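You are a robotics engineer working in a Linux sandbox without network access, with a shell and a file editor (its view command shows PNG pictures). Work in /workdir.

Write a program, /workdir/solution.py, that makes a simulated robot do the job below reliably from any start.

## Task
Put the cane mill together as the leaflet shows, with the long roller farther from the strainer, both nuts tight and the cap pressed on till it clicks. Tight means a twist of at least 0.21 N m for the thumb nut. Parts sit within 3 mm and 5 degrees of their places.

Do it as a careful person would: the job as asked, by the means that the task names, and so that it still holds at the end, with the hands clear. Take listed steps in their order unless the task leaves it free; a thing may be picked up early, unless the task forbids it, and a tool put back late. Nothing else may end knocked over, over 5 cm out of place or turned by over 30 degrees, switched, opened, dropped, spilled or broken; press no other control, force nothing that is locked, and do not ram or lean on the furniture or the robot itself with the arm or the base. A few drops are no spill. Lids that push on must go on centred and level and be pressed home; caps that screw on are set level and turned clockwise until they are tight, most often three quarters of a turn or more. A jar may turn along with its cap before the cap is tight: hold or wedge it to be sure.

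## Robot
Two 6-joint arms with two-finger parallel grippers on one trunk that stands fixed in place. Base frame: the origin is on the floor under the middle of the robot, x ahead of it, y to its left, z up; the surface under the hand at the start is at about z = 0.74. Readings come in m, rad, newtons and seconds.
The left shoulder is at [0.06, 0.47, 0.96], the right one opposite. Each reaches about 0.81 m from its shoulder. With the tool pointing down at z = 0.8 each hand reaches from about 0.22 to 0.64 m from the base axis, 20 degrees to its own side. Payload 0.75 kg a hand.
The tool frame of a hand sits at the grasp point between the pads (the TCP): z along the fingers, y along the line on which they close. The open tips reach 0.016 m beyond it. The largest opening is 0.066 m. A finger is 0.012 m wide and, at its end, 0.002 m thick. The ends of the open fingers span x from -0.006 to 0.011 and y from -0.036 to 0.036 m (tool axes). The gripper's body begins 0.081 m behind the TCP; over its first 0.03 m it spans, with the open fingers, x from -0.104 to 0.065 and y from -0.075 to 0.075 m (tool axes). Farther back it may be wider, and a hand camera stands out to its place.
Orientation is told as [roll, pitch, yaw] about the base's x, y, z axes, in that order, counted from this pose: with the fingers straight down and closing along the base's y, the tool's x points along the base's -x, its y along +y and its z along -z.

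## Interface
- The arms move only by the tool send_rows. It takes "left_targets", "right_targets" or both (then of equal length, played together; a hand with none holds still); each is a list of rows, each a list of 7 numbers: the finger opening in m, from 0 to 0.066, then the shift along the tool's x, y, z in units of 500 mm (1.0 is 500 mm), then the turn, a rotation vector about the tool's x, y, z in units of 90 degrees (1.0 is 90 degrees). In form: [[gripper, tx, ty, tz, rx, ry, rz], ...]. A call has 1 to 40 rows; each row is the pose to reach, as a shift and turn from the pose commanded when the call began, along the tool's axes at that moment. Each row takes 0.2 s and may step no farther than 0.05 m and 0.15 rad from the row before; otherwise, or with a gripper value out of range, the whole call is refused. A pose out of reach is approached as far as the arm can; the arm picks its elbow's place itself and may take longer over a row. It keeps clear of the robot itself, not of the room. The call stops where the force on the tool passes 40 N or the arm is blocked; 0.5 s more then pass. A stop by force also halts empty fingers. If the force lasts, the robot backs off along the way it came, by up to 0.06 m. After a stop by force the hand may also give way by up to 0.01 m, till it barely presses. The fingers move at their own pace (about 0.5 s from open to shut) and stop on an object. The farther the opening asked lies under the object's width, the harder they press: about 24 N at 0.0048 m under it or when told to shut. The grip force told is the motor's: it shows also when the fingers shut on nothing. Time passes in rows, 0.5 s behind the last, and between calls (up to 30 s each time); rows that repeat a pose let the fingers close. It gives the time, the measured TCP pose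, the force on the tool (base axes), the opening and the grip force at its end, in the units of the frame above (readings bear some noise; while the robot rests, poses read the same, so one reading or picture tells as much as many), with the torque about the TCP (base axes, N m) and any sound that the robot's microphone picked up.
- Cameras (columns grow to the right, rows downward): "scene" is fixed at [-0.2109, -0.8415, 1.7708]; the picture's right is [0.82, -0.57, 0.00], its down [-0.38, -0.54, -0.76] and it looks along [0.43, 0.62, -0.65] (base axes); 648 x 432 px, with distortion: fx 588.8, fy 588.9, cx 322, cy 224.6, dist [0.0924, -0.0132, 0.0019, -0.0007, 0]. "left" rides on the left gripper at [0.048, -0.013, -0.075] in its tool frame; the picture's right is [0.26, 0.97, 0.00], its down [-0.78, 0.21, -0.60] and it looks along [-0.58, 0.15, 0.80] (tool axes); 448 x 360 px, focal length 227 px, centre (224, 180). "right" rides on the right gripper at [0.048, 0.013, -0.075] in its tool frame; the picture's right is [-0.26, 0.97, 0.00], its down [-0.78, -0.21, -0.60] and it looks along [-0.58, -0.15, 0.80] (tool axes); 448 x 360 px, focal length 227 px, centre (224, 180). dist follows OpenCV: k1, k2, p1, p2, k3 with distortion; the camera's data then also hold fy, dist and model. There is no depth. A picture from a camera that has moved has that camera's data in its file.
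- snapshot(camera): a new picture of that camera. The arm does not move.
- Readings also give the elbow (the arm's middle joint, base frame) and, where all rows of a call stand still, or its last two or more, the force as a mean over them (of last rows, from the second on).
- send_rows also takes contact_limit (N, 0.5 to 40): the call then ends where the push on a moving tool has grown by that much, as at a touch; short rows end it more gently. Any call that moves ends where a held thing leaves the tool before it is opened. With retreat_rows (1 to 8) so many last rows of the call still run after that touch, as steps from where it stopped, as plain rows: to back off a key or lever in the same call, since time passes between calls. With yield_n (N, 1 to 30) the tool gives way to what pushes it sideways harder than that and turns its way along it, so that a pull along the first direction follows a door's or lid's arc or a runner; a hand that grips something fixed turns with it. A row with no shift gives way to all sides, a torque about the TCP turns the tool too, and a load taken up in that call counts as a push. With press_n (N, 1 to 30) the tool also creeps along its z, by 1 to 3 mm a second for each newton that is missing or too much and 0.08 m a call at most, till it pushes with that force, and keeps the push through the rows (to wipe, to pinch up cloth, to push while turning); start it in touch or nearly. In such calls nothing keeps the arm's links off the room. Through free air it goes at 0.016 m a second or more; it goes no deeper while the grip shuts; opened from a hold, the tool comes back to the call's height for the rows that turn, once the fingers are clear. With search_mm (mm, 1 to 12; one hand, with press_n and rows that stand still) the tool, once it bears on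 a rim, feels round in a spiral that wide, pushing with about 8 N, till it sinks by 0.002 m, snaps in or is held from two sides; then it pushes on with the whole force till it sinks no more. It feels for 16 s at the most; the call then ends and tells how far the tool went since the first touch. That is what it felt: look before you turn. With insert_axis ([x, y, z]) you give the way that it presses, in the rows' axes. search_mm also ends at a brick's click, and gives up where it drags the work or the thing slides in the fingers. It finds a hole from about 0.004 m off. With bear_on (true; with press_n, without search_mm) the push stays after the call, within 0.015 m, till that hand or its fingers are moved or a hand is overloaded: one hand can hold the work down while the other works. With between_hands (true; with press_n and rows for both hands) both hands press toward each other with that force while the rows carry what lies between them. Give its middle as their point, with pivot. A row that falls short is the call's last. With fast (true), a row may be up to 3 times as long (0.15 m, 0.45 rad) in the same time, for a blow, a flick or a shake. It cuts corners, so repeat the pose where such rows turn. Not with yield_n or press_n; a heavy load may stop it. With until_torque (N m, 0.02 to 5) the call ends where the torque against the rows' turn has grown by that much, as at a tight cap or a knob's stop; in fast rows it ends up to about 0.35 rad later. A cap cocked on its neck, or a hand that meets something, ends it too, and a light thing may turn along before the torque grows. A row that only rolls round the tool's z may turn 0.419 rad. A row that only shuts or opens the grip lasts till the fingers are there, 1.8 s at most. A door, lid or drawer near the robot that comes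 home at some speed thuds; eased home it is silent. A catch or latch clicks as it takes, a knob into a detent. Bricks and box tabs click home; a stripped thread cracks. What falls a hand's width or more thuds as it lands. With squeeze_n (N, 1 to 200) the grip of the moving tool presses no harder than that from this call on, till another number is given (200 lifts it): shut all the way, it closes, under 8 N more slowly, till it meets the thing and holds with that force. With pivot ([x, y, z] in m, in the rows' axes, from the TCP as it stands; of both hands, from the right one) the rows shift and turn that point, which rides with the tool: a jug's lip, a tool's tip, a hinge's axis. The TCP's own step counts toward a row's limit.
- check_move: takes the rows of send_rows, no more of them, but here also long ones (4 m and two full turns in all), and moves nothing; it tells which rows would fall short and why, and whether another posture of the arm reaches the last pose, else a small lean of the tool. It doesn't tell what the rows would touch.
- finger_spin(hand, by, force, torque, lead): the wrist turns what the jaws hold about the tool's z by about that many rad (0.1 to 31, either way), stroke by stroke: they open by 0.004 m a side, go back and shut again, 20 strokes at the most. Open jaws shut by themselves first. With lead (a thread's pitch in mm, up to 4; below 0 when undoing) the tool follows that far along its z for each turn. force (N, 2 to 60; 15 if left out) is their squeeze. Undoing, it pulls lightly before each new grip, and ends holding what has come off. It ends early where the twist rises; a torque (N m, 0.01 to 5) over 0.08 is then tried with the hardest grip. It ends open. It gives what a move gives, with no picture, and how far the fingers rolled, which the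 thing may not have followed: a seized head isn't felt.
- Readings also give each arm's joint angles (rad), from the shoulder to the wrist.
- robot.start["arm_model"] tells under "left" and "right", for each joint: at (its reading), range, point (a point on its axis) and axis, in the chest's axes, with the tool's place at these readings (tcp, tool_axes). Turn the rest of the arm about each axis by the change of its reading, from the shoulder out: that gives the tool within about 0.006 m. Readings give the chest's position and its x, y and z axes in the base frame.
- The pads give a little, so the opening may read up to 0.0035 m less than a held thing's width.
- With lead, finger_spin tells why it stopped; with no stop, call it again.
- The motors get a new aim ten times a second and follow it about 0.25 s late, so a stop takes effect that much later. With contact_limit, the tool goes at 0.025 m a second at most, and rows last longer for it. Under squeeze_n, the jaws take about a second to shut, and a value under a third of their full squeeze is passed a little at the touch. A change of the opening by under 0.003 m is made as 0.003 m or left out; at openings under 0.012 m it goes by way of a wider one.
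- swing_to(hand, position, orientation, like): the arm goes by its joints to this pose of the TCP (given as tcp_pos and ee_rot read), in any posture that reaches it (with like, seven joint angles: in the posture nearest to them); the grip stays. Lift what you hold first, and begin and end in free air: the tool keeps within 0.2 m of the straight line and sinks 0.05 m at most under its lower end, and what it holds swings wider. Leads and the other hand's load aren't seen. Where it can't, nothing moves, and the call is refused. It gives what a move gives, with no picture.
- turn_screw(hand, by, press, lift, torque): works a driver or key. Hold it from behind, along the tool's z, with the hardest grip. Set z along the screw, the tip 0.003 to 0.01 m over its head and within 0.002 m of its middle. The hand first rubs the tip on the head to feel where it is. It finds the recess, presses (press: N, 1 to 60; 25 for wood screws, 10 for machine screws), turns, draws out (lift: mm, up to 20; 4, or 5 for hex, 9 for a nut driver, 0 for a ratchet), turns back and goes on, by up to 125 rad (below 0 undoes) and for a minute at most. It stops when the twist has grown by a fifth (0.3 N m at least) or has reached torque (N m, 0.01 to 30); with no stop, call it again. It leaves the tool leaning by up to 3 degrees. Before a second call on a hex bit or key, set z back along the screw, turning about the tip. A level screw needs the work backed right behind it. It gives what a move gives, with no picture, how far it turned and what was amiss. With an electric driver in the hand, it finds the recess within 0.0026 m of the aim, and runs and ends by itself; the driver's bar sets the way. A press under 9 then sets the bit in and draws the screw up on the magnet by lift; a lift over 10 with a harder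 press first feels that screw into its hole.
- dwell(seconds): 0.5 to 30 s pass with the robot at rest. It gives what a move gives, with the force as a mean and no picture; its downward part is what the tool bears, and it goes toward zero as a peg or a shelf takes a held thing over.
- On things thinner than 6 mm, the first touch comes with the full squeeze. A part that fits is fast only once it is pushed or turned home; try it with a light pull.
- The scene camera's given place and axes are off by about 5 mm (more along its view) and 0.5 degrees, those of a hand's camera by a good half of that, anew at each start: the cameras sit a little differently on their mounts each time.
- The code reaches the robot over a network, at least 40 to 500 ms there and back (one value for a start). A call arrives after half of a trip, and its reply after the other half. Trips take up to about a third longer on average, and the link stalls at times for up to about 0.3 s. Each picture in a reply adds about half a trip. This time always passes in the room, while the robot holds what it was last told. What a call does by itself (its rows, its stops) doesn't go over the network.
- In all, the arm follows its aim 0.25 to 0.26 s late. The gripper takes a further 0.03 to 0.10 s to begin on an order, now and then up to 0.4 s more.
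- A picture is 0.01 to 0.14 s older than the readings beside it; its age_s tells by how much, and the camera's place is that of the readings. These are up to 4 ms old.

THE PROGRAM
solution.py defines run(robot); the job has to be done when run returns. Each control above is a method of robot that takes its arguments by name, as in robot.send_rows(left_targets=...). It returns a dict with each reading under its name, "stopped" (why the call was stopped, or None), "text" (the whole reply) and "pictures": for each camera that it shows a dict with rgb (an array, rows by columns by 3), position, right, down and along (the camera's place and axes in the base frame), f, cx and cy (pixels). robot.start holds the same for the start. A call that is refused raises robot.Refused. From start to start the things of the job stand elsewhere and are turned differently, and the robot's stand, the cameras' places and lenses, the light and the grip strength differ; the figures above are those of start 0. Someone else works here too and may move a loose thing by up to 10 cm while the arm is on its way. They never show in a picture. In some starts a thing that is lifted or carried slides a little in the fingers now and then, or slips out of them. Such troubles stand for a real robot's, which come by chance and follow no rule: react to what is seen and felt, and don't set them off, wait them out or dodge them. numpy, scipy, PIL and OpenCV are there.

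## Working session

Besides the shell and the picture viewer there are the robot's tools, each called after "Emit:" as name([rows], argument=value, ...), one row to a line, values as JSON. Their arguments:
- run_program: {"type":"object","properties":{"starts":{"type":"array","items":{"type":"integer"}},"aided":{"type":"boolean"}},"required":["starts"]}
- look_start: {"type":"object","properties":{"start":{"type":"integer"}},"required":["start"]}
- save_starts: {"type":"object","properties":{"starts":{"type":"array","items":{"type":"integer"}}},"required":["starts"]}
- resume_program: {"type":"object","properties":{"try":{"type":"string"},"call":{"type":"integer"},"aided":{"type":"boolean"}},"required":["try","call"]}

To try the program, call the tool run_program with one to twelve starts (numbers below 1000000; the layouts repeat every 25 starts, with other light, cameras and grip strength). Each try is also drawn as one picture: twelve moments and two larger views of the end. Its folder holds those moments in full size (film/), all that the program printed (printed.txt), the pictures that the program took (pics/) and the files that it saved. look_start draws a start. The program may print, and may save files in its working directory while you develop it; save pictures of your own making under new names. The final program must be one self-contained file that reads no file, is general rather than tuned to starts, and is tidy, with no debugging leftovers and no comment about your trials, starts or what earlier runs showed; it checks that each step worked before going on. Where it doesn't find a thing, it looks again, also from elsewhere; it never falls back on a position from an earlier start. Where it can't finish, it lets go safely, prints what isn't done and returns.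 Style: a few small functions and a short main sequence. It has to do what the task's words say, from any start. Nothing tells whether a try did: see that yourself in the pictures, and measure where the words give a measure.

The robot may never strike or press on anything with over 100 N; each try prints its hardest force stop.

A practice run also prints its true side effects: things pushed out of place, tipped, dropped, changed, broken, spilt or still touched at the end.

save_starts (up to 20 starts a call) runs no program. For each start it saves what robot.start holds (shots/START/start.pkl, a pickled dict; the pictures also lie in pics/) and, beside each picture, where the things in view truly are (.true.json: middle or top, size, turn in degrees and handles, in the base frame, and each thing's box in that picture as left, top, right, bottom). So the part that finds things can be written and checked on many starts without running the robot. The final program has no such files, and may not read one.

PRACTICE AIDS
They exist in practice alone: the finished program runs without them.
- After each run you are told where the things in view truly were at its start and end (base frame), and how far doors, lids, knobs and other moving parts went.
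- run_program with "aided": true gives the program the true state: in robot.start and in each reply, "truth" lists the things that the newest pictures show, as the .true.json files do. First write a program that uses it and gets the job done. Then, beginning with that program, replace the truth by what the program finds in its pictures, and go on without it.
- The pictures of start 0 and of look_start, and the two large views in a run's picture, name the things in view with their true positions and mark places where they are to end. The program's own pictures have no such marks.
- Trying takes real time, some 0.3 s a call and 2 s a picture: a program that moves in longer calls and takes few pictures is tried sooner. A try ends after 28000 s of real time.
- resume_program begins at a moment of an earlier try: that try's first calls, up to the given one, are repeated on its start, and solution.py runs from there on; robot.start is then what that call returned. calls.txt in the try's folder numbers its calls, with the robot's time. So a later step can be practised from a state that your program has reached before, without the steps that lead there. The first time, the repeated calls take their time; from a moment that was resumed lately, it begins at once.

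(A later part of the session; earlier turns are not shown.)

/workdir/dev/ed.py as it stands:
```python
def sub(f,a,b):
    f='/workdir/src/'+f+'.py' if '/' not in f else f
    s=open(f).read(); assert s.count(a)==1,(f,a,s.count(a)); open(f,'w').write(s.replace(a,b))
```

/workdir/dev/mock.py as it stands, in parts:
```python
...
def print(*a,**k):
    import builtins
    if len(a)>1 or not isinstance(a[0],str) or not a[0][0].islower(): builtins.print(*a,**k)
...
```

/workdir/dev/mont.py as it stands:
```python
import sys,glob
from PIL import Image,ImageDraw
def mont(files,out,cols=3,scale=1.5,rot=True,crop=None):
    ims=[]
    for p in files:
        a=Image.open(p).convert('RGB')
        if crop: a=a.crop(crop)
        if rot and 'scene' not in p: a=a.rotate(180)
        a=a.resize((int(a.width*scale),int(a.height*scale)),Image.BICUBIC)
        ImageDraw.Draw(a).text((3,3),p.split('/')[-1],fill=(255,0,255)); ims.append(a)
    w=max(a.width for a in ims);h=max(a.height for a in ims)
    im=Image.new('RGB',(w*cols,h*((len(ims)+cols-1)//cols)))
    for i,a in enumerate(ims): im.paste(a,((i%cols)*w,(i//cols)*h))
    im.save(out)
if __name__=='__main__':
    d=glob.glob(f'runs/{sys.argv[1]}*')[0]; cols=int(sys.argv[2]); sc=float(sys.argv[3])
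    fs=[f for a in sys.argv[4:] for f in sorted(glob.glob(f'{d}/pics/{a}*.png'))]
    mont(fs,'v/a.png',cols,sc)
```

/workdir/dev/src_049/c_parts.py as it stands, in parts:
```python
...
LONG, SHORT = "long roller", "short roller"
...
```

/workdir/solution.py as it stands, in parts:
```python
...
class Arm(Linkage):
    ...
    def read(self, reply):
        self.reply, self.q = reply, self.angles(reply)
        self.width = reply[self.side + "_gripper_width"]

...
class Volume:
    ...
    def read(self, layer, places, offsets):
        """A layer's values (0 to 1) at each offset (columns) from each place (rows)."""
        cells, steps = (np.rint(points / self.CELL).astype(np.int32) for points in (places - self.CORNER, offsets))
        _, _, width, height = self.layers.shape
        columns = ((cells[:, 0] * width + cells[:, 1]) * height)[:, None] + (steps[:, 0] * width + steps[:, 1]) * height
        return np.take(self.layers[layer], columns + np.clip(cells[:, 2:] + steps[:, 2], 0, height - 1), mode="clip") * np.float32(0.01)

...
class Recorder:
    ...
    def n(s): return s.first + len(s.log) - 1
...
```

```bash
cd /workdir; cat src/l_survey.py | cut -c1-190; sed -n 30,60p runs/051_start369/dbg.txt | cut -c1-150; cat runs/051_start369/printed.txt | head
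```

```text
# ---------------------------------------------------------------- taking stock

# Where each hand looks over the table from: its reach (m), its heading toward the middle, its tilt and its spin (degrees).
LOOKOUTS = [(0.27, 12, -5, 0), (0.27, 52, -5, 0), (0.38, 70, 3, 0), (0.38, 44, 3, 0), (0.38, 16, 3, 0), (0.5, 28, 10, 0), (0.5, 54, 14, 0),
            (0.65, 56, 33, 170), (0.65, 34, 33, 170), (0.65, 10, 33, 170)]
# Views of one place: the distance (m), the heading against the straight way, the least tilt and the spin (rad).
MILL_VIEWS = [(0.3, 0.7, 0.25, 0.5), (0.27, 0, 0.3, 1), (0.26, 0, 0.45, 0), (0.27, 0, 0.3, -1), (0.3, -0.7, 0.25, -0.5), (0.36, 0, 0.6, 0)]
STEEP_VIEWS = [(0.26, 0.9, 0, 0), (0.26, 0, -0.3, 0), (0.26, -0.9, 0, 0), (0.26, -0.2, 0.1, 1.5), (0.26, 0, 0.1, 2.8)]
PLAINEST = ["bridge", "crank", "gear", "bush", "cap", "strainer", SHORT, LONG, "guide", "nut"]


def tour(cell, arm, tools):
    """Takes a picture from each tool pose, keeping above all that may stand on the table."""
    cell.use(arm)
    terrain, shots = Terrain([STAND, UNKNOWN] + cell.fixtures + cell.shapes()), []
    for T in tools:
        with contextlib.suppress(Setback):
            cell.travel(arm, T, terrain, rungs=RUNGS)
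        shots.append(arm.snapshot())
    if arm.mount is arm.given_mount:
        find_mount(arm, [picture for picture, _ in shots])
    return [arm.view(*shot) for shot in shots]


def look_round(cell, arm):
    tools, inward, swerve = [], -np.sign(arm.shoulder[1]), cell.dice.uniform(-0.15, 0.15) * (cell.mill is not None or cell.setbacks > 0)
    for reach, *angles in LOOKOUTS:
        heading, tilt, spin = np.radians(angles) * [inward, 1, inward] + [swerve, 0, 0]
        tools.append(pose(arm.shoulder * [1, 1, 0] + about(2, heading) @ [reach, 0, 1.03], aimed(heading, tilt) @ about(2, spin)))
    return tour(cell, arm, tools)


def look_closely(cell, arm, target, choices):
    terrain, (x, y, _), tools = Terrain([UNKNOWN] + cell.fixtures + cell.shapes()), arm.outward(pose(target)), []
    for distance, heading, tilt, spin in choices:
        axes = aimed(np.full(10, np.arctan2(y, x) + heading), tilt + 0.1 * np.arange(10)) @ about(2, spin)
        options = np.array([pose(target - R @ apply(arm.mount, unit(np.array([0, -0.3, 1])) * distance), R) for R in axes])
        options = raised(options, np.maximum(0.045 - terrain.clearance(options, gripper_balls(OPEN)), 0))
        tools += list(options[arm.ease(arm.backward(options)) > 0.4][:1])
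    return tour(cell, arm, tools)


def nearest_arms(cell, place):
    return sorted(cell.arms, key=lambda arm: np.linalg.norm(place - arm.shoulder) - 0.08 * (arm is cell.busy))


def find_bearings(cell):
    """Finds the mill and learns the arms' errors from it. Gives the views taken."""
    rounds = [look_round(cell, arm) for arm in cell.arms]
    mill, found = max(map(find_mill, rounds), key=lambda sight: sight[1])
    P('mill seen', mm(mill[:2, 3]), mm(yaw_of(mill)), found)  # dbg
    if found < 0.4:
        raise Setback("the mill is nowhere to be seen")
    views = sum(rounds + [look_closely(cell, arm, apply(mill, 0.05 * UP), MILL_VIEWS) for arm in cell.arms[::-1]], [])
    cell.mill = calibrate(cell.arms, views, mill)
    return views


def unexplained(cell, views):
    """The room as the views show it, with all known things faded."""
    volume = Volume(views, max(edge_points(shape)[:, 2].max() for shape in cell.shapes()) - TABLE_Z + 0.02)
    for shape, kind in zip(cell.shapes(), ["base"] + [part.kind for part in cell.parts]):
        volume.explain(shape, PAINT.get(kind, "steel"))
    if cell.table is None:
        cell.fixtures, free = find_fixtures(volume, cell.mill)
        cell.table = free[np.min([np.linalg.norm(free - arm.shoulder[:2], axis=1) for arm in cell.arms], 0) < 0.82]
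    for shape in cell.fixtures + [HANDLE.at(part.pose) for part in cell.parts if part.kind == "crank"]:
        volume.explain(shape, "bronze")
    return volume


def near_misses(kind, goal):
    """How a part may sit that was let go over its seat: in it, on it or, if it is a roller, cocked."""
    leans = [tilt * np.r_[side, 0] for tilt in (0.1, 0.2, 0.3) for side in polygon(12) if kind in ROLLERS]
    return [goal, raised(goal, 0.008)] + [moved(goal, 0.007 * UP, lean) for lean in leans]


def identify(cell, views, seat=None, around=None):
    """Finds the missing parts in the views, first those that stand plainly upright. What is in doubt gets a closer look."""
    volume = unexplained(cell, views)
    cell.rollers_told &= not set(ROLLERS) <= set(cell.missing())

    def find(room, kind, fallen, place, radius):
        places = cell.table if place is None else cell.table[np.linalg.norm(cell.table - place[:2], axis=1) < radius]
        hints = near_misses(kind, cell.goals(seat)[0]) if seat and seat.kind == kind else []
        return find_part(room, SHORT if kind == LONG and not cell.rollers_told else kind, cell.terrain(), sum(cell.shapes(), Shape()), places, fallen, hints)

    for fallen, least in ((False, 0.58), (False, 0.48), (True, 0.48), (True, 0.48)):
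        for kind in sorted(cell.missing(), key=lambda kind: (fallen and kind not in ROLLERS, PLAINEST.index(kind))):
            T, found = find(volume, kind, fallen, around, 0.22)
            P(' found', kind, fallen, 'f %.2f' % found, mm(T[:3, 3]), round(np.degrees(tilt_of(T))))  # dbg
            if found > (0.3 if fallen else least):
                volume.explain(SHAPES[kind].at(T), PAINT.get(kind, "steel"))
            if fallen and 0.3 < found < 0.6:
                middle = edge_points(SHAPES[kind].at(T)).mean(0)
                closer = unexplained(cell, best_views(views, T, 3) + look_closely(cell, nearest_arms(cell, middle)[0], middle, STEEP_VIEWS))
                T, found, before = *find(closer, kind, True, middle, 0.06), found
                found = max(found, before * (np.linalg.norm(edge_points(SHAPES[kind].at(T)).mean(0) - middle) < 0.008))
                P('  closer', 'f %.2f' % found, mm(T[:3, 3]), round(np.degrees(tilt_of(T))))  # dbg
            if found > least - max(FAINTNESS.get(kind, 0), min(0.03 * cell.setbacks, 0.09)) * fallen:
                cell.parts.append(Part(kind, T, fallen or kind in cell.tumbled))
    if not cell.rollers_told and len(both := cell.loose(LONG) + cell.loose(SHORT)) == 2:
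        long = longest([part.pose for part in both], views, BASE.at(cell.mill))
        both[long].kind, both[1 - long].kind, cell.rollers_told = LONG, SHORT, True


def survey(cell):
    views = find_bearings(cell)
    cell.first_place = cell.mill[:3, 3]
    identify(cell, views)
    if cell.missing():
        identify(cell, sum((look_round(cell, arm) for arm in cell.arms), views[-12:]))
    places = np.array([part.pose[:2, 3] for part in cell.parts] + [cell.mill[:2, 3]])
    cell.area = np.maximum(places.min(0), [0.25, -0.5]), np.minimum(places.max(0), [0.67, 0.5])


def recheck(cell, views, place):
    """Follows the mill if it has moved, and forgets the loose parts near a place that are no longer there."""
    assembly, doubt = cell.assembly(), [0.004, 0.004, 0.001, 0.002, 0.002, 0.02]
    T, found, count = fit(assembly, cell.mill, best_views(views, cell.mill, 3), doubt, search=8)
    if count > 200 and found < 0.5:
        guesses = [moved(cell.mill, turn=yaw * UP) for yaw in np.arange(-0.24, 0.25, 0.06)] + [find_mill(views)[0]]
        anew = max((fit(assembly, guess, best_views(views, guess, 3), [0.012, 0.012, 0.001, 0.002, 0.002, 0.04], search=22, reaches=(8, 6, 4, 2))
                    for guess in guesses), key=lambda result: result[1])
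        T, found, count = anew if anew[1] > found + 0.05 else (T, found, count)
    P(' recheck mill', mm(difference(T, cell.mill)), 'f %.2f' % found, count)  # dbg
    if count > 400 and found > 0.4 and np.linalg.norm(difference(T, cell.mill) / np.repeat([0.003, 0.02], 3)) > 1:
        change = pose([*T[:2, 3], TABLE_Z], yaw=yaw_of(T)) @ inverse(cell.mill)
        cell.mill, cell.jolted = change @ cell.mill, all(seat.kind != "strainer" for seat in cell.left)
        for part in cell.parts:
            part.pose = change @ part.pose if part.seat else part.pose
    for part in [part for part in cell.parts if not part.seat and np.linalg.norm((part.pose[:3, 3] - place)[:2]) < 0.12]:
        others = sum(cell.shapes(part), Shape())
        _, found, count = fit(SHAPES[part.kind], part.pose, best_views(views, part.pose, 3, others), [0.003] * 3 + [0.02] * 3, others, search=4)
        if count > 60 and found < 0.35:
            P(' gone', part.kind, found)  # dbg
            cell.parts.remove(part)


def check_strainer(cell):
    """The strainer only lies in its well. After a jolt to the mill, its knob shows whether it has to be set in again."""
    part, cell.jolted, agreement = cell.seated("strainer")[0], False, 0.0
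    others, place = cell.assembly(part), part.pose[:3, 3]
    for view in best_views(look_closely(cell, nearest_arms(cell, place)[0], place, STEEP_VIEWS), part.pose, 3, others.at(cell.mill)):
        seen = cell.sight_mill(view, cell.mill, part.shape, without=part)
        _, found, count = fit(KNOB, seen @ part.seat.place, [view], np.repeat([0.001, 0.01], 3), others.at(seen), search=2, reaches=(2, 2))
        P(' knob %.2f' % found, count)  # dbg
        agreement += (found - 0.4) * count
    if agreement < 0:
        cell.left.append(part.seat)
        cell.lose(part)


def look_about(cell, place, seat=None):
    """Brings what is known up to date near a place."""
    views, place = [], np.r_[place[:2], min(cell.terrain().heights(place[None])[0], TABLE_Z + 0.08)]
    for arm in nearest_arms(cell, place):
        views += look_closely(cell, arm, place, STEEP_VIEWS)
        if len(views) > 2:
            recheck(cell, views, place)
            if cell.missing():
                identify(cell, views, seat, place)
            if not cell.missing():
                return
172  found gear False f 0.44 [ 679.9 -339.3  737. ] 0
172  found gear False f 0.44 [ 679.9 -339.3  737. ] 0
172  found gear True f 0.44 [ 679.9 -339.3  737. ] 0
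188   closer f 0.44 [ 680.6 -339.4  735.7] 0
188  found gear True f 0.44 [ 679.9 -339.3  737. ] 0
204   closer f 0.48 [ 680.3 -339.4  736.2] 0
204 ===== DRAG right [-806.9 -590.6    0. ] score 1.87 53
204  travel risk 2.0 31 5
211   pull 8.0 [-4.3 -1.5  0.8] 17.2 
212   pull 16.0 [-12.2  -4.1   0.9] 17.2 
213   pull 24.0 [-19.5  -6.6   1.1] 17.2 
214   pull 32.0 [-27.3  -9.8   1.7] 17.6 
215   pull 38.2 [-31.9 -11.    3. ] 17.6 
233  recheck mill [  2.1   1.8  -1.    5.4   2.1 -14.8] f 0.55 1948
233  found gear False f 0.00 [-2.7  1.3 -7.8] 0
233  found gear False f 0.00 [-2.7  1.3 -7.8] 0
233  found gear True f 0.17 [ 472.6 -187.   762.5] 49
233  found gear True f 0.17 [ 472.6 -187.   762.5] 49
249  recheck mill [-0.5 -1.3  0.3  0.8  2.6 -1.5] f 0.56 1763
249  found gear False f 0.14 [431.3 154.4 809.1] 0
249  found gear False f 0.14 [431.3 154.4 809.1] 0
249  found gear True f 0.21 [437.1 165.3 824.4] 93
249  found gear True f 0.21 [437.1 165.3 824.4] 93
drags ['right'] mill [556.2 -14.9 740. ] first [569.7  -5.3 740. ] merit 0.9998707929903125
calls 251 real s 778 cpu 134
```

```bash
cd /workdir; grep -n "FAINTNESS" src/*.py | cut -c1-200 | head -3; cat runs/0[3-5]*/dbg.txt 2>/dev/null | grep "found gear" | awk '{print $4,$6}' | sort | uniq -c | awk '{printf "%s:%s:%s ", $2,$3,$1}'; echo; cat runs/0[3-5]*/dbg.txt | grep "found gear" | awk '$6>=0.28 && $6<=0.47' | cut -c1-90 | sort -k7 | uniq | head -50
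```

```text
src/c_parts.py:72:FAINTNESS = {LONG: 0.12, SHORT: 0.12}
src/i_cell.py:154:        if found < 0.42 - FAINTNESS.get(part.kind, 0):
src/l_survey.py:102:            if found > least - max(FAINTNESS.get(kind, 0), min(0.03 * cell.setbacks, 0.09)) * fallen:
False:0.00:2 False:0.14:2 False:0.28:2 False:0.29:4 False:0.35:2 False:0.43:2 False:0.44:4 False:0.45:4 False:0.47:10 False:0.48:2 False:0.49:1 False:0.50:3 False:0.51:10 False:0.52:9 False:0.53:11 False:0.54:29 False:0.55:19 False:0.56:23 False:0.57:31 False:0.58:17 False:0.59:17 False:0.60:14 False:0.61:13 False:0.62:9 False:0.63:7 False:0.64:12 False:0.65:8 False:0.66:2 False:0.67:6 False:0.68:2 False:0.69:4 False:0.71:1 True:0.17:2 True:0.21:2 True:0.35:1 True:0.43:1 True:0.44:5 True:0.45:4 True:0.47:8 True:0.48:2 True:0.49:1 True:0.65:2 
80  found gear False f 0.47 [ 305.4 -227.1  741.8] 0
80  found gear True f 0.47 [ 305.4 -227.1  741.8] 0
95  found gear True f 0.47 [ 305.4 -227.1  741.8] 0
126  found gear True f 0.47 [ 330.1 -199.5  740.7] 0
79  found gear False f 0.47 [ 330.1 -199.5  740.7] 0
79  found gear True f 0.47 [ 330.1 -199.5  740.7] 0
204  found gear True f 0.47 [ 330.8 -199.3  741.9] 0
188  found gear False f 0.47 [ 330.9 -199.3  741.8] 0
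188  found gear True f 0.47 [ 330.9 -199.3  741.8] 0
794  found gear False f 0.28 [ 401.2 -115.7  807. ] 0
1112  found gear False f 0.29 [ 430.7 -309.4  745.8] 0
1158  found gear False f 0.43 [ 448.4 -321.1  744.3] 0
1158  found gear True f 0.43 [ 448.4 -321.1  744.3] 0
760  found gear False f 0.29 [ 464.8 -336.   749.8] 0
81  found gear False f 0.35 [ 644.5 -109.9  735.7] 0
81  found gear True f 0.35 [ 644.5 -109.9  735.7] 0
78  found gear False f 0.47 [ 658.1 -275.7  739.6] 0
78  found gear True f 0.47 [ 658.1 -275.7  739.6] 0
80  found gear False f 0.44 [ 677.6 -340.4  738.9] 0
80  found gear True f 0.44 [ 677.6 -340.4  738.9] 0
80  found gear False f 0.45 [ 677.7 -338.4  739.5] 0
80  found gear True f 0.45 [ 677.7 -338.4  739.5] 0
80  found gear False f 0.44 [ 678.1 -340.5  738.2] 0
80  found gear True f 0.44 [ 678.1 -340.5  738.2] 0
95  found gear True f 0.44 [ 678.1 -340.5  738.2] 0
172  found gear False f 0.44 [ 679.9 -339.3  737. ] 0
172  found gear True f 0.44 [ 679.9 -339.3  737. ] 0
188  found gear True f 0.44 [ 679.9 -339.3  737. ] 0
110  found gear True f 0.45 [ 680.2 -339.8  737. ] 0
82  found gear False f 0.45 [ 680.2 -339.8  737. ] 0
94  found gear True f 0.45 [ 680.2 -339.8  737. ] 0
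1218  found gear False f 0.47 [520.5  24.7 893.6] 1
1218  found gear True f 0.47 [520.5  24.7 893.6] 1
1162  found gear False f 0.45 [520.5  25.7 893.8] 0
1162  found gear True f 0.45 [520.5  25.7 893.8] 0
```

```bash
cd /workdir; python - <<'E'
import sys; sys.path.insert(0,'dev')
from ed import sub
sub('c_parts','FAINTNESS = {LONG: 0.12, SHORT: 0.12}','FAINTNESS = {LONG: 0.12, SHORT: 0.12, "gear": 0.06}')
E
sed -n 70,73p src/c_parts.py | cut -c1-200; python build.py --final; grep -c dbg solution.py; grep -n "\bP(\|mm(\|extra(\|traceback\|open(\|truth" solution.py | head; python -m pyflakes solution.py 2>&1 | head; wc -l solution.py; cp solution.py dev/final_052.py; rm -rf dev/src_052; cp -r src dev/src_052; python -c "
import ast,sys
src=open('solution.py').read(); t=ast.parse(src)
import builtins,importlib.util
spec=importlib.util.spec_from_file_location('s','solution.py'); m=importlib.util.module_from_spec(spec); spec.loader.exec_module(m)
names={n.id for n in ast.walk(t) if isinstance(n,ast.Name) and isinstance(n.ctx,ast.Load)}
stores={n.id for n in ast.walk(t) if isinstance(n,ast.Name) and isinstance(n.ctx,ast.Store)}|{a.arg for n in ast.walk(t) if isinstance(n,ast.arguments) for a in n.args+n.kwonlyargs+([n.vararg] if n.vararg else [])+([n.kwarg] if n.kwarg else [])}|{n.name for n in ast.walk(t) if isinstance(n,(ast.FunctionDef,ast.ClassDef))}|{n.name for n in ast.walk(t) if isinstance(n,ast.ExceptHandler)}
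print('undefined',[n for n in names-stores if not hasattr(m,n) and not hasattr(builtins,n)])
attrs={n.attr for n in ast.walk(t) if isinstance(n,ast.Attribute)}
print('unused',[n.name for n in ast.walk(t) if isinstance(n,(ast.FunctionDef,ast.ClassDef)) and n.name not in names|attrs and not n.name.startswith('__')])
print('unused globals',[x.id for n in t.body if isinstance(n,ast.Assign) for tg in n.targets for x in ast.walk(tg) if isinstance(x,ast.Name) and x.id not in names])
"
```

```text
WEIGHTS = {LONG: 6.0, SHORT: 6.0, "bridge": 2.6, "guide": 2.0}
# By how much less of its outline a part may show than others do.
FAINTNESS = {LONG: 0.12, SHORT: 0.12, "gear": 0.06}
0
python3.13: No module named pyflakes
2399 solution.py
undefined []
unused []
unused globals []
```

Emit:
run_program(starts=[224,225,226,227,228,229,230,231,232,233,234,235])

```text
start 224: the program ran to its end; ended at 2340 s after 864 calls; force stops 0; side effects: none; picture: runs/052_start224/film.png
truly, at the start (base frame, m): bronze bush middle [0.469, 0.152, 0.75], turned 174.0 degrees; bronze bush middle [0.439, 0.244, 0.75], turned 104.0 degrees; bronze bush middle [0.467, -0.397, 0.75], turned -138.0 degrees; bronze bush middle [0.338, -0.34, 0.75], turned 21.0 degrees; feed guide middle [0.45, 0.367, 0.78], turned -89.0 degrees; long roller middle [0.546, 0.103, 0.783], turned -77.0 degrees; mill gear middle [0.578, -0.363, 0.751], turned 10.0 degrees; short roller middle [0.317, 0.271, 0.804], turned 56.0 degrees; mill gear middle [0.342, -0.438, 0.751], turned -159.0 degrees; mill bridge middle [0.682, 0.119, 0.745], turned -108.0 degrees; mill crank middle [0.486, -0.274, 0.769], turned 115.0 degrees; thumb nut middle [0.367, -0.01, 0.748], turned 110.0 degrees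; thumb nut middle [0.342, -0.128, 0.748], turned -35.0 degrees; shaft cap middle [0.673, -0.386, 0.748], turned -159.0 degrees; cane mill base middle [0.502, -0.05, 0.82], turned -90.0 degrees; leaflet middle [0.861, -0.253, 0.873], turned -91.0 degrees
truly, at the end (base frame, m): bronze bush middle [0.52, -0.077, 0.885], turned 173.0 degrees; bronze bush middle [0.52, -0.024, 0.885], turned 5.0 degrees; juice strainer middle [0.475, -0.123, 0.792], turned 59.0 degrees; feed guide middle [0.47, -0.05, 0.824], turned -90.0 degrees; long roller middle [0.52, -0.023, 0.868], turned -120.0 degrees; mill gear middle [0.52, -0.077, 0.907], turned 15.0 degrees; short roller middle [0.52, -0.077, 0.854], turned -73.0 degrees; mill gear middle [0.521, -0.023, 0.907], turned -30.0 degrees; mill bridge middle [0.52, -0.051, 0.881], turned 90.0 degrees; mill crank middle [0.474, 0.004, 0.945], turned 150.0 degrees; thumb nut middle [0.52, -0.142, 0.895], turned 121.0 degrees; thumb nut middle [0.52, 0.042, 0.895], turned -33.0 degrees; shaft cap middle [0.52, -0.023, 0.944], turned -128.0 degrees; roller holder middle [0.544, 0.277, 0.752], turned -87.0 degrees
The mill is put together.

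start 225: the program ran to its end; ended at 2322 s after 786 calls; force stops 0; side effects: none; picture: runs/052_start225/film.png
truly, at the start (base frame, m): bronze bush middle [0.279, 0.368, 0.75], turned 166.0 degrees; bronze bush middle [0.26, 0.182, 0.75], turned 149.0 degrees; bronze bush middle [0.309, 0.099, 0.75], turned -133.0 degrees; bronze bush middle [0.314, -0.17, 0.75], turned 37.0 degrees; juice strainer middle [0.602, 0.102, 0.76], turned 83.0 degrees; feed guide middle [0.264, -0.047, 0.78], turned -53.0 degrees; long roller middle [0.363, 0.448, 0.818], turned 58.0 degrees; mill gear middle [0.473, -0.22, 0.751], turned 153.0 degrees; short roller middle [0.476, 0.467, 0.804], turned -76.0 degrees; mill gear middle [0.312, -0.312, 0.751], turned -151.0 degrees; mill bridge middle [0.447, 0.295, 0.745], turned -90.0 degrees; mill crank middle [0.483, -0.418, 0.769], turned -38.0 degrees; thumb nut middle [0.35, 0.249, 0.748], turned -99.0 degrees; thumb nut middle [0.598, -0.006, 0.748], turned -80.0 degrees; shaft cap middle [0.482, -0.303, 0.748], turned 124.0 degrees; cane mill base middle [0.452, 0.0, 0.82], turned -90.0 degrees
truly, at the end (base frame, m): bronze bush middle [0.47, 0.027, 0.886], turned 3.0 degrees; bronze bush middle [0.47, -0.027, 0.886], turned -124.0 degrees; feed guide middle [0.42, 0.0, 0.824], turned -90.0 degrees; long roller middle [0.47, 0.027, 0.868], turned 130.0 degrees; mill gear middle [0.47, -0.027, 0.907], turned 35.0 degrees; short roller middle [0.47, -0.027, 0.854], turned 125.0 degrees; mill gear middle [0.47, 0.027, 0.907], turned 130.0 degrees; mill bridge middle [0.469, 0.0, 0.881], turned -90.0 degrees; mill crank middle [0.436, 0.068, 0.945], turned 129.0 degrees; thumb nut middle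 [0.47, 0.092, 0.895], turned -118.0 degrees; thumb nut middle [0.47, -0.092, 0.895], turned -118.0 degrees; shaft cap middle [0.47, 0.027, 0.944], turned 10.0 degrees; roller holder middle [0.53, 0.275, 0.752], turned -90.0 degrees
The mill is put together.

start 226: the program ran to its end; ended at 2530 s after 839 calls; force stops 0; side effects: none; picture: runs/052_start226/film.png
truly, at the start (base frame, m): bronze bush middle [0.405, -0.154, 0.75], turned -21.0 degrees; bronze bush middle [0.348, 0.16, 0.75], turned -15.0 degrees; bronze bush middle [0.349, -0.108, 0.75], turned -161.0 degrees; bronze bush middle [0.349, -0.165, 0.75], turned -8.0 degrees; juice strainer middle [0.337, -0.023, 0.76], turned -158.0 degrees; feed guide middle [0.355, 0.055, 0.78], turned 176.0 degrees; long roller middle [0.412, 0.306, 0.818], turned -33.0 degrees; mill gear middle [0.662, -0.142, 0.751], turned 153.0 degrees; short roller middle [0.634, 0.138, 0.804], turned -169.0 degrees; mill gear middle [0.659, -0.27, 0.751], turned 125.0 degrees; mill bridge middle [0.421, 0.437, 0.745], turned 162.0 degrees; mill crank middle [0.331, -0.307, 0.769], turned -68.0 degrees; thumb nut middle [0.408, 0.224, 0.748], turned 14.0 degrees; thumb nut middle [0.581, -0.351, 0.748], turned -102.0 degrees; shaft cap middle [0.525, -0.296, 0.748], turned 61.0 degrees; cane mill base middle [0.502, 0.0, 0.82], turned -90.0 degrees
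truly, at the end (base frame, m): bronze bush middle [0.521, 0.027, 0.886], turned -58.0 degrees; bronze bush middle [0.52, -0.028, 0.885], turned -119.0 degrees; juice strainer middle [0.474, -0.073, 0.792], turned 172.0 degrees; feed guide middle [0.471, 0.0, 0.824], turned -91.0 degrees; long roller middle [0.521, 0.027, 0.868], turned 55.0 degrees; mill gear middle [0.52, -0.027, 0.907], turned 139.0 degrees; short roller middle [0.52, -0.027, 0.854], turned -134.0 degrees; mill gear middle [0.52, 0.027, 0.907], turned 145.0 degrees; mill bridge middle [0.521, 0.0, 0.881], turned -90.0 degrees; mill crank middle [0.477, 0.057, 0.945], turned 145.0 degrees; thumb nut middle [0.521, 0.092, 0.895], turned 70.0 degrees; thumb nut middle [0.52, -0.092, 0.895], turned -55.0 degrees; shaft cap middle [0.521, 0.027, 0.944], turned -154.0 degrees
The mill is put together.

start 227: the program ran to its end; ended at 2527 s after 916 calls; force stops 0; side effects: none; picture: runs/052_start227/film.png
truly, at the start (base frame, m): bronze bush middle [0.348, -0.088, 0.75], turned -27.0 degrees; bronze bush middle [0.443, 0.436, 0.75], turned -141.0 degrees; bronze bush middle [0.342, -0.367, 0.75], turned -78.0 degrees; bronze bush middle [0.289, -0.174, 0.75], turned 141.0 degrees; juice strainer middle [0.464, -0.304, 0.76], turned 133.0 degrees; feed guide middle [0.379, 0.049, 0.78], turned -107.0 degrees; long roller middle [0.48, 0.278, 0.818], turned -22.0 degrees; mill gear middle [0.665, -0.224, 0.751], turned -86.0 degrees; short roller middle [0.637, -0.048, 0.804], turned 104.0 degrees; mill gear middle [0.582, -0.244, 0.751], turned -179.0 degrees; mill bridge middle [0.434, 0.277, 0.745], turned 94.0 degrees; mill crank middle [0.533, -0.46, 0.769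], turned -22.0 degrees; thumb nut middle [0.354, 0.155, 0.748], turned 42.0 degrees; thumb nut middle [0.35, -0.248, 0.748], turned 105.0 degrees; shaft cap middle [0.532, -0.175, 0.748], turned 171.0 degrees; cane mill base middle [0.502, 0.0, 0.82], turned -90.0 degrees
truly, at the end (base frame, m): bronze bush middle [0.521, -0.027, 0.885], turned 169.0 degrees; bronze bush middle [0.52, 0.027, 0.885], turned 153.0 degrees; juice strainer middle [0.475, -0.073, 0.792], turned -83.0 degrees; feed guide middle [0.471, 0.0, 0.824], turned -91.0 degrees; long roller middle [0.52, 0.027, 0.868], turned -134.0 degrees; mill gear middle [0.521, -0.027, 0.907], turned -31.0 degrees; short roller middle [0.521, -0.027, 0.854], turned -122.0 degrees; mill gear middle [0.52, 0.027, 0.907], turned 137.0 degrees; mill bridge middle [0.521, 0.0, 0.881], turned 90.0 degrees; mill crank middle [0.481, 0.064, 0.945], turned 136.0 degrees; thumb nut middle [0.52, 0.092, 0.895], turned 127.0 degrees; thumb nut middle [0.52, -0.092, 0.895], turned -32.0 degrees; shaft cap middle [0.52, 0.027, 0.944], turned 115.0 degrees
The mill is put together.

start 228: the program ran to its end; ended at 2471 s after 891 calls; force stops 0; side effects: none; picture: runs/052_start228/film.png
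truly, at the start (base frame, m): bronze bush middle [0.309, -0.106, 0.75], turned -4.0 degrees; bronze bush middle [0.313, 0.203, 0.75], turned 179.0 degrees; bronze bush middle [0.454, -0.206, 0.75], turned 18.0 degrees; bronze bush middle [0.366, -0.332, 0.75], turned 105.0 degrees; juice strainer middle [0.632, -0.038, 0.76], turned -81.0 degrees; feed guide middle [0.334, 0.021, 0.78], turned 117.0 degrees; long roller middle [0.688, 0.222, 0.818], turned -78.0 degrees; mill gear middle [0.636, -0.383, 0.751], turned 107.0 degrees; short roller middle [0.405, 0.386, 0.804], turned 83.0 degrees; mill gear middle [0.331, -0.202, 0.751], turned 69.0 degrees; mill bridge middle [0.393, 0.193, 0.745], turned -95.0 degrees; mill crank middle [0.53, -0.297, 0.769], turned 90.0 degrees; thumb nut middle [0.3, 0.346, 0.748], turned -176.0 degrees; thumb nut middle [0.314, -0.297, 0.748], turned -171.0 degrees; shaft cap middle [0.584, -0.481, 0.748], turned -50.0 degrees; cane mill base middle [0.502, -0.05, 0.82], turned -90.0 degrees
truly, at the end (base frame, m): juice strainer middle [0.474, -0.121, 0.792], turned 172.0 degrees; feed guide middle [0.471, -0.051, 0.824], turned -89.0 degrees; long roller middle [0.52, -0.023, 0.868], turned -62.0 degrees; mill gear middle [0.52, -0.078, 0.907], turned 108.0 degrees; short roller middle [0.52, -0.078, 0.854], turned -72.0 degrees; mill gear middle [0.52, -0.023, 0.907], turned 28.0 degrees; mill bridge middle [0.521, -0.05, 0.881], turned -90.0 degrees; mill crank middle [0.496, 0.024, 0.945], turned 118.0 degrees; thumb nut middle [0.52, -0.142, 0.895], turned 150.0 degrees; thumb nut middle [0.52, 0.042, 0.895], turned -119.0 degrees; shaft cap middle [0.52, -0.023, 0.944], turned -113.0 degrees
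bush: the bush is not where it was
The mill is put together.

start 229: the program ran to its end; ended at 1848 s after 749 calls; force stops 0; side effects: none; picture: runs/052_start229/film.png
truly, at the start (base frame, m): bronze bush middle [0.317, 0.341, 0.75], turned 76.0 degrees; bronze bush middle [0.253, 0.279, 0.75], turned -90.0 degrees; bronze bush middle [0.562, -0.16, 0.75], turned -128.0 degrees; bronze bush middle [0.42, -0.213, 0.75], turned -6.0 degrees; juice strainer middle [0.307, -0.262, 0.76], turned 177.0 degrees; feed guide middle [0.304, 0.128, 0.78], turned -166.0 degrees; long roller middle [0.324, 0.274, 0.818], turned 180.0 degrees; mill gear middle [0.628, -0.01, 0.751], turned 165.0 degrees; short roller middle [0.362, 0.43, 0.804], turned -6.0 degrees; mill gear middle [0.523, -0.439, 0.751], turned -78.0 degrees; mill bridge middle [0.394, 0.258, 0.745], turned -93.0 degrees; mill crank middle [0.499, -0.284, 0.769], turned 84.0 degrees; thumb nut middle [0.263, 0.023, 0.748], turned 54.0 degrees; thumb nut middle [0.655, -0.246, 0.748], turned 3.0 degrees; shaft cap middle [0.4, -0.264, 0.748], turned 20.0 degrees; cane mill base middle [0.452, 0.0, 0.82], turned -90.0 degrees
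truly, at the end (base frame, m): bronze bush middle [0.47, 0.027, 0.886], turned -57.0 degrees; juice strainer middle [0.424, -0.073, 0.792], turned -129.0 degrees; feed guide middle [0.421, 0.0, 0.824], turned -91.0 degrees; long roller middle [0.47, 0.027, 0.868], turned -88.0 degrees; mill gear middle [0.47, -0.028, 0.907], turned -162.0 degrees; short roller middle [0.47, -0.027, 0.854], turned -161.0 degrees; mill gear middle [0.47, 0.027, 0.907], turned 91.0 degrees; mill bridge middle [0.47, 0.0, 0.881], turned -90.0 degrees; mill crank middle [0.523, 0.028, 0.945], turned 2.0 degrees; thumb nut middle [0.47, 0.092, 0.895], turned 42.0 degrees; thumb nut middle [0.47, -0.092, 0.895], turned 15.0 degrees; shaft cap middle [0.47, 0.027, 0.944], turned -109.0 degrees; roller holder middle [0.53, 0.275, 0.752], turned -90.0 degrees
The mill is put together.

start 230: the program ran to its end; ended at 2357 s after 851 calls; force stops 1, the hardest at 57 N; side effects: none; picture: runs/052_start230/film.png
truly, at the start (base frame, m): bronze bush middle [0.34, 0.107, 0.75], turned 4.0 degrees; bronze bush middle [0.216, 0.072, 0.75], turned -9.0 degrees; bronze bush middle [0.538, -0.034, 0.75], turned -114.0 degrees; bronze bush middle [0.316, -0.297, 0.75], turned -29.0 degrees; juice strainer middle [0.288, -0.382, 0.76], turned -39.0 degrees; feed guide middle [0.266, -0.033, 0.78], turned 71.0 degrees; long roller middle [0.287, 0.209, 0.818], turned 89.0 degrees; mill gear middle [0.503, -0.477, 0.751], turned -84.0 degrees; short roller middle [0.493, 0.216, 0.764], turned -108.0 degrees; mill gear middle [0.557, -0.213, 0.751], turned -97.0 degrees; mill bridge middle [0.403, 0.202, 0.745], turned -92.0 degrees; mill crank middle [0.498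, -0.367, 0.769], turned 21.0 degrees; thumb nut middle [0.332, 0.334, 0.748], turned -75.0 degrees; thumb nut middle [0.305, -0.453, 0.748], turned 142.0 degrees; shaft cap middle [0.236, -0.206, 0.748], turned 159.0 degrees; cane mill base middle [0.402, -0.1, 0.82], turned -90.0 degrees
truly, at the end (base frame, m): bronze bush middle [0.419, -0.127, 0.885], turned -93.0 degrees; juice strainer middle [0.373, -0.173, 0.792], turned 10.0 degrees; feed guide middle [0.37, -0.1, 0.824], turned -90.0 degrees; long roller middle [0.418, -0.073, 0.868], turned -172.0 degrees; mill gear middle [0.418, -0.073, 0.907], turned -81.0 degrees; short roller middle [0.419, -0.127, 0.854], turned 67.0 degrees; mill gear middle [0.419, -0.127, 0.907], turned 157.0 degrees; mill bridge middle [0.419, -0.1, 0.881], turned -89.0 degrees; mill crank middle [0.471, -0.065, 0.945], turned 9.0 degrees; thumb nut middle [0.42, -0.192, 0.895], turned -45.0 degrees; thumb nut middle [0.419, -0.008, 0.895], turned -12.0 degrees; shaft cap middle [0.418, -0.073, 0.944], turned 31.0 degrees
The mill is put together.

start 231: the program ran to its end; ended at 1983 s after 785 calls; force stops 0; side effects: none; picture: runs/052_start231/film.png
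truly, at the start (base frame, m): bronze bush middle [0.288, 0.362, 0.75], turned -58.0 degrees; bronze bush middle [0.305, 0.135, 0.75], turned -12.0 degrees; bronze bush middle [0.315, -0.167, 0.75], turned -12.0 degrees; bronze bush middle [0.363, -0.34, 0.75], turned -178.0 degrees; juice strainer middle [0.375, -0.161, 0.76], turned 98.0 degrees; feed guide middle [0.286, 0.017, 0.78], turned -120.0 degrees; long roller middle [0.307, 0.265, 0.818], turned 86.0 degrees; mill gear middle [0.491, -0.328, 0.751], turned -159.0 degrees; short roller middle [0.379, 0.266, 0.804], turned -88.0 degrees; mill gear middle [0.53, -0.193, 0.751], turned 51.0 degrees; mill bridge middle [0.447, 0.247, 0.745], turned -93.0 degrees; mill crank middle [0.617, -0.01, 0.769], turned -106.0 degrees; thumb nut middle [0.646, 0.227, 0.748], turned -1.0 degrees; thumb nut middle [0.386, -0.277, 0.748], turned -133.0 degrees; shaft cap middle [0.263, -0.149, 0.748], turned 111.0 degrees; cane mill base middle [0.452, 0.0, 0.82], turned -90.0 degrees
truly, at the end (base frame, m): juice strainer middle [0.423, -0.071, 0.792], turned 120.0 degrees; feed guide middle [0.421, 0.0, 0.824], turned -90.0 degrees; long roller middle [0.47, 0.027, 0.868], turned 159.0 degrees; mill gear middle [0.469, 0.027, 0.907], turned -21.0 degrees; short roller middle [0.47, -0.027, 0.854], turned 7.0 degrees; mill gear middle [0.469, -0.027, 0.907], turned 4.0 degrees; mill bridge middle [0.47, 0.0, 0.881], turned -90.0 degrees; mill crank middle [0.449, -0.022, 0.947], turned -112.0 degrees; thumb nut middle [0.47, 0.092, 0.895], turned -58.0 degrees; thumb nut middle [0.47, -0.092, 0.895], turned 80.0 degrees; shaft cap middle [0.47, 0.027, 0.944], turned 119.0 degrees; roller holder middle [0.53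, 0.275, 0.752], turned -90.0 degrees
The mill is put together.

start 232: the program ran to its end; ended at 2043 s after 776 calls; force stops 0; side effects: none; picture: runs/052_start232/film.png
truly, at the start (base frame, m): bronze bush middle [0.301, 0.194, 0.75], turned 173.0 degrees; bronze bush middle [0.307, 0.342, 0.75], turned 157.0 degrees; bronze bush middle [0.277, -0.068, 0.75], turned 99.0 degrees; bronze bush middle [0.277, -0.371, 0.75], turned -152.0 degrees; juice strainer middle [0.293, -0.233, 0.76], turned 74.0 degrees; feed guide middle [0.288, -0.163, 0.78], turned -4.0 degrees; long roller middle [0.698, 0.254, 0.818], turned 2.0 degrees; mill gear middle [0.447, -0.253, 0.751], turned 80.0 degrees; short roller middle [0.426, 0.169, 0.804], turned -165.0 degrees; mill gear middle [0.622, -0.384, 0.751], turned 88.0 degrees; mill bridge middle [0.498, 0.42, 0.745], turned 35.0 degrees; mill crank middle [0.339, -0.433, 0.769], turned 180.0 degrees; thumb nut middle [0.358, 0.237, 0.748], turned -138.0 degrees; thumb nut middle [0.615, -0.133, 0.748], turned 157.0 degrees; shaft cap middle [0.497, -0.347, 0.748], turned -99.0 degrees; roller holder middle [0.53, 0.225, 0.752], turned -90.0 degrees
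truly, at the end (base frame, m): bronze bush middle [0.469, -0.022, 0.885], turned -51.0 degrees; bronze bush middle [0.469, -0.076, 0.886], turned -141.0 degrees; juice strainer middle [0.425, -0.122, 0.792], turned 79.0 degrees; feed guide middle [0.421, -0.049, 0.824], turned -90.0 degrees; long roller middle [0.47, -0.023, 0.868], turned 16.0 degrees; mill gear middle [0.47, -0.023, 0.907], turned 17.0 degrees; short roller middle [0.47, -0.077, 0.854], turned -92.0 degrees; mill gear middle [0.469, -0.077, 0.907], turned 88.0 degrees; mill bridge middle [0.469, -0.049, 0.881], turned 90.0 degrees; mill crank middle [0.485, -0.073, 0.947], turned -74.0 degrees; thumb nut middle [0.47, 0.042, 0.895], turned -49.0 degrees; thumb nut middle [0.47, -0.142, 0.895], turned 146.0 degrees; shaft cap middle [0.47, -0.023, 0.944], turned 143.0 degrees
The mill is put together.

start 233: the program ran to its end; ended at 2186 s after 791 calls; force stops 0; side effects: none; picture: runs/052_start233/film.png
truly, at the start (base frame, m): bronze bush middle [0.539, 0.136, 0.75], turned 56.0 degrees; bronze bush middle [0.652, 0.266, 0.75], turned -165.0 degrees; bronze bush middle [0.369, -0.074, 0.75], turned -7.0 degrees; bronze bush middle [0.367, -0.138, 0.75], turned 176.0 degrees; juice strainer middle [0.209, 0.054, 0.76], turned 114.0 degrees; feed guide middle [0.306, 0.502, 0.78], turned -28.0 degrees; long roller middle [0.562, 0.213, 0.818], turned 30.0 degrees; mill gear middle [0.371, -0.263, 0.751], turned 121.0 degrees; short roller middle [0.283, 0.399, 0.804], turned 162.0 degrees; mill gear middle [0.494, -0.295, 0.751], turned -170.0 degrees; mill bridge middle [0.514, 0.546, 0.745], turned 178.0 degrees; mill crank middle [0.251, -0.226,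 0.769], turned 79.0 degrees; thumb nut middle [0.396, 0.277, 0.748], turned 77.0 degrees; thumb nut middle [0.477, -0.196, 0.748], turned -71.0 degrees; shaft cap middle [0.433, -0.074, 0.748], turned -168.0 degrees; cane mill base middle [0.402, 0.1, 0.82], turned -90.0 degrees
truly, at the end (base frame, m): juice strainer middle [0.375, 0.027, 0.792], turned -128.0 degrees; feed guide middle [0.371, 0.1, 0.824], turned -89.0 degrees; long roller middle [0.419, 0.126, 0.868], turned 122.0 degrees; mill gear middle [0.419, 0.073, 0.907], turned 14.0 degrees; short roller middle [0.419, 0.073, 0.854], turned 105.0 degrees; mill gear middle [0.419, 0.126, 0.907], turned -57.0 degrees; mill bridge middle [0.419, 0.1, 0.881], turned -90.0 degrees; mill crank middle [0.464, 0.155, 0.945], turned 32.0 degrees; thumb nut middle [0.42, 0.192, 0.895], turned 55.0 degrees; thumb nut middle [0.42, 0.008, 0.895], turned -152.0 degrees; shaft cap middle [0.419, 0.127, 0.944], turned 140.0 degrees; roller holder middle [0.48, 0.375, 0.752], turned -90.0 degrees
The mill is put together.

start 234: the program ran to its end; ended at 2201 s after 835 calls; force stops 0; side effects: none; picture: runs/052_start234/film.png
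truly, at the start (base frame, m): bronze bush middle [0.251, 0.287, 0.75], turned -157.0 degrees; bronze bush middle [0.363, 0.253, 0.75], turned 88.0 degrees; bronze bush middle [0.283, -0.088, 0.75], turned -92.0 degrees; bronze bush middle [0.299, 0.016, 0.75], turned 135.0 degrees; juice strainer middle [0.311, -0.319, 0.76], turned -23.0 degrees; feed guide middle [0.313, 0.148, 0.78], turned -61.0 degrees; long roller middle [0.628, 0.144, 0.818], turned 67.0 degrees; mill gear middle [0.555, -0.16, 0.751], turned -50.0 degrees; short roller middle [0.312, 0.479, 0.804], turned -101.0 degrees; mill gear middle [0.601, -0.285, 0.751], turned -81.0 degrees; mill bridge middle [0.453, 0.323, 0.745], turned -91.0 degrees; mill crank middle [0.361, -0.162, 0.769], turned 155.0 degrees; thumb nut middle [0.385, 0.365, 0.748], turned -106.0 degrees; thumb nut middle [0.512, -0.306, 0.748], turned -163.0 degrees; shaft cap middle [0.403, -0.261, 0.748], turned 91.0 degrees; cane mill base middle [0.452, 0.05, 0.82], turned -90.0 degrees
truly, at the end (base frame, m): bronze bush middle [0.47, 0.077, 0.886], turned 8.0 degrees; juice strainer middle [0.424, -0.022, 0.792], turned 54.0 degrees; feed guide middle [0.421, 0.05, 0.824], turned -91.0 degrees; long roller middle [0.47, 0.077, 0.868], turned -43.0 degrees; mill gear middle [0.47, 0.023, 0.907], turned -31.0 degrees; short roller middle [0.47, 0.023, 0.854], turned -32.0 degrees; mill gear middle [0.47, 0.077, 0.907], turned -135.0 degrees; mill bridge middle [0.47, 0.05, 0.881], turned -90.0 degrees; mill crank middle [0.431, 0.113, 0.945], turned 137.0 degrees; thumb nut middle [0.47, 0.142, 0.895], turned 92.0 degrees; thumb nut middle [0.47, -0.042, 0.895], turned -36.0 degrees; shaft cap middle [0.47, 0.077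, 0.944], turned -110.0 degrees; roller holder middle [0.53, 0.325, 0.752], turned -90.0 degrees
The mill is put together.

start 235: the program ran to its end; ended at 2335 s after 829 calls; force stops 0; side effects: none; picture: runs/052_start235/film.png
truly, at the start (base frame, m): bronze bush middle [0.312, 0.246, 0.75], turned 20.0 degrees; bronze bush middle [0.395, 0.506, 0.75], turned -145.0 degrees; bronze bush middle [0.575, -0.236, 0.75], turned 63.0 degrees; bronze bush middle [0.355, -0.265, 0.75], turned -57.0 degrees; juice strainer middle [0.339, -0.198, 0.76], turned -43.0 degrees; feed guide middle [0.298, 0.424, 0.78], turned 161.0 degrees; long roller middle [0.277, 0.139, 0.818], turned 66.0 degrees; mill gear middle [0.571, -0.141, 0.751], turned 42.0 degrees; short roller middle [0.456, 0.367, 0.804], turned 48.0 degrees; mill gear middle [0.547, -0.324, 0.751], turned 17.0 degrees; mill bridge middle [0.413, 0.319, 0.745], turned -82.0 degrees; mill crank middle [0.416, -0.202, 0.769], turned -82.0 degrees; thumb nut middle [0.304, 0.339, 0.748], turned -175.0 degrees; thumb nut middle [0.465, -0.305, 0.748], turned -70.0 degrees; shaft cap middle [0.583, -0.058, 0.748], turned -54.0 degrees; cane mill base middle [0.452, 0.05, 0.82], turned -90.0 degrees
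truly, at the end (base frame, m): bronze bush middle [0.47, 0.077, 0.885], turned -95.0 degrees; juice strainer middle [0.424, -0.022, 0.792], turned 23.0 degrees; feed guide middle [0.421, 0.05, 0.824], turned -89.0 degrees; long roller middle [0.47, 0.077, 0.868], turned 123.0 degrees; mill gear middle [0.47, 0.022, 0.907], turned 42.0 degrees; short roller middle [0.47, 0.022, 0.854], turned 132.0 degrees; mill gear middle [0.47, 0.078, 0.907], turned 124.0 degrees; mill bridge middle [0.47, 0.05, 0.881], turned -90.0 degrees; mill crank middle [0.499, 0.032, 0.945], turned -57.0 degrees; thumb nut middle [0.47, 0.142, 0.895], turned -168.0 degrees; thumb nut middle [0.47, -0.042, 0.895], turned -151.0 degrees; shaft cap middle [0.47, 0.077, 0.944], turned -67.0 degrees; roller holder middle [0.53, 0.325, 0.752], turned -90.0 degrees
The mill is put together.
```

```bash
cd /workdir; cat dev/ends.py; python dev/ends.py 052; for s in $(seq 224 235); do echo "$s: $(cat runs/052_start$s/printed.txt | tr '\n' '|' | cut -c1-200)"; done; ls runs/052_start225 runs/052_start225/film
```

```text
import sys,glob,os
sys.path.insert(0,'/workdir/dev')
from mont import mont
from PIL import Image,ImageDraw
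fs=[]
for d in sorted(glob.glob(f'/workdir/runs/{sys.argv[1]}_*')):
    if 'put together' in open(d+'/printed.txt').read():
        f=sorted(glob.glob(d+'/pics/*.png'),key=lambda f:int(os.path.basename(f).split('_')[0]))[-1]
        g=f'/tmp/{d.split("_")[-1]}_{f.split("_")[-1]}'; Image.open(f).save(g); fs.append(g)
mont(fs,'/workdir/v/a.png',4,1.1)
224: The mill is put together.|
225: The mill is put together.|
226: The mill is put together.|
227: The mill is put together.|
228: bush: the bush is not where it was|The mill is put together.|
229: The mill is put together.|
230: The mill is put together.|
231: The mill is put together.|
232: The mill is put together.|
233: The mill is put together.|
234: The mill is put together.|
235: The mill is put together.|
runs/052_start225:
calls.txt
film
film.png
pics
printed.txt
solution.py

runs/052_start225/film:
00_0s.png
01_68s.png
02_111s.png
03_209s.png
04_384s.png
05_540s.png
06_832s.png
07_1103s.png
08_1360s.png
09_1677s.png
10_1962s.png
11_2322s.png
```

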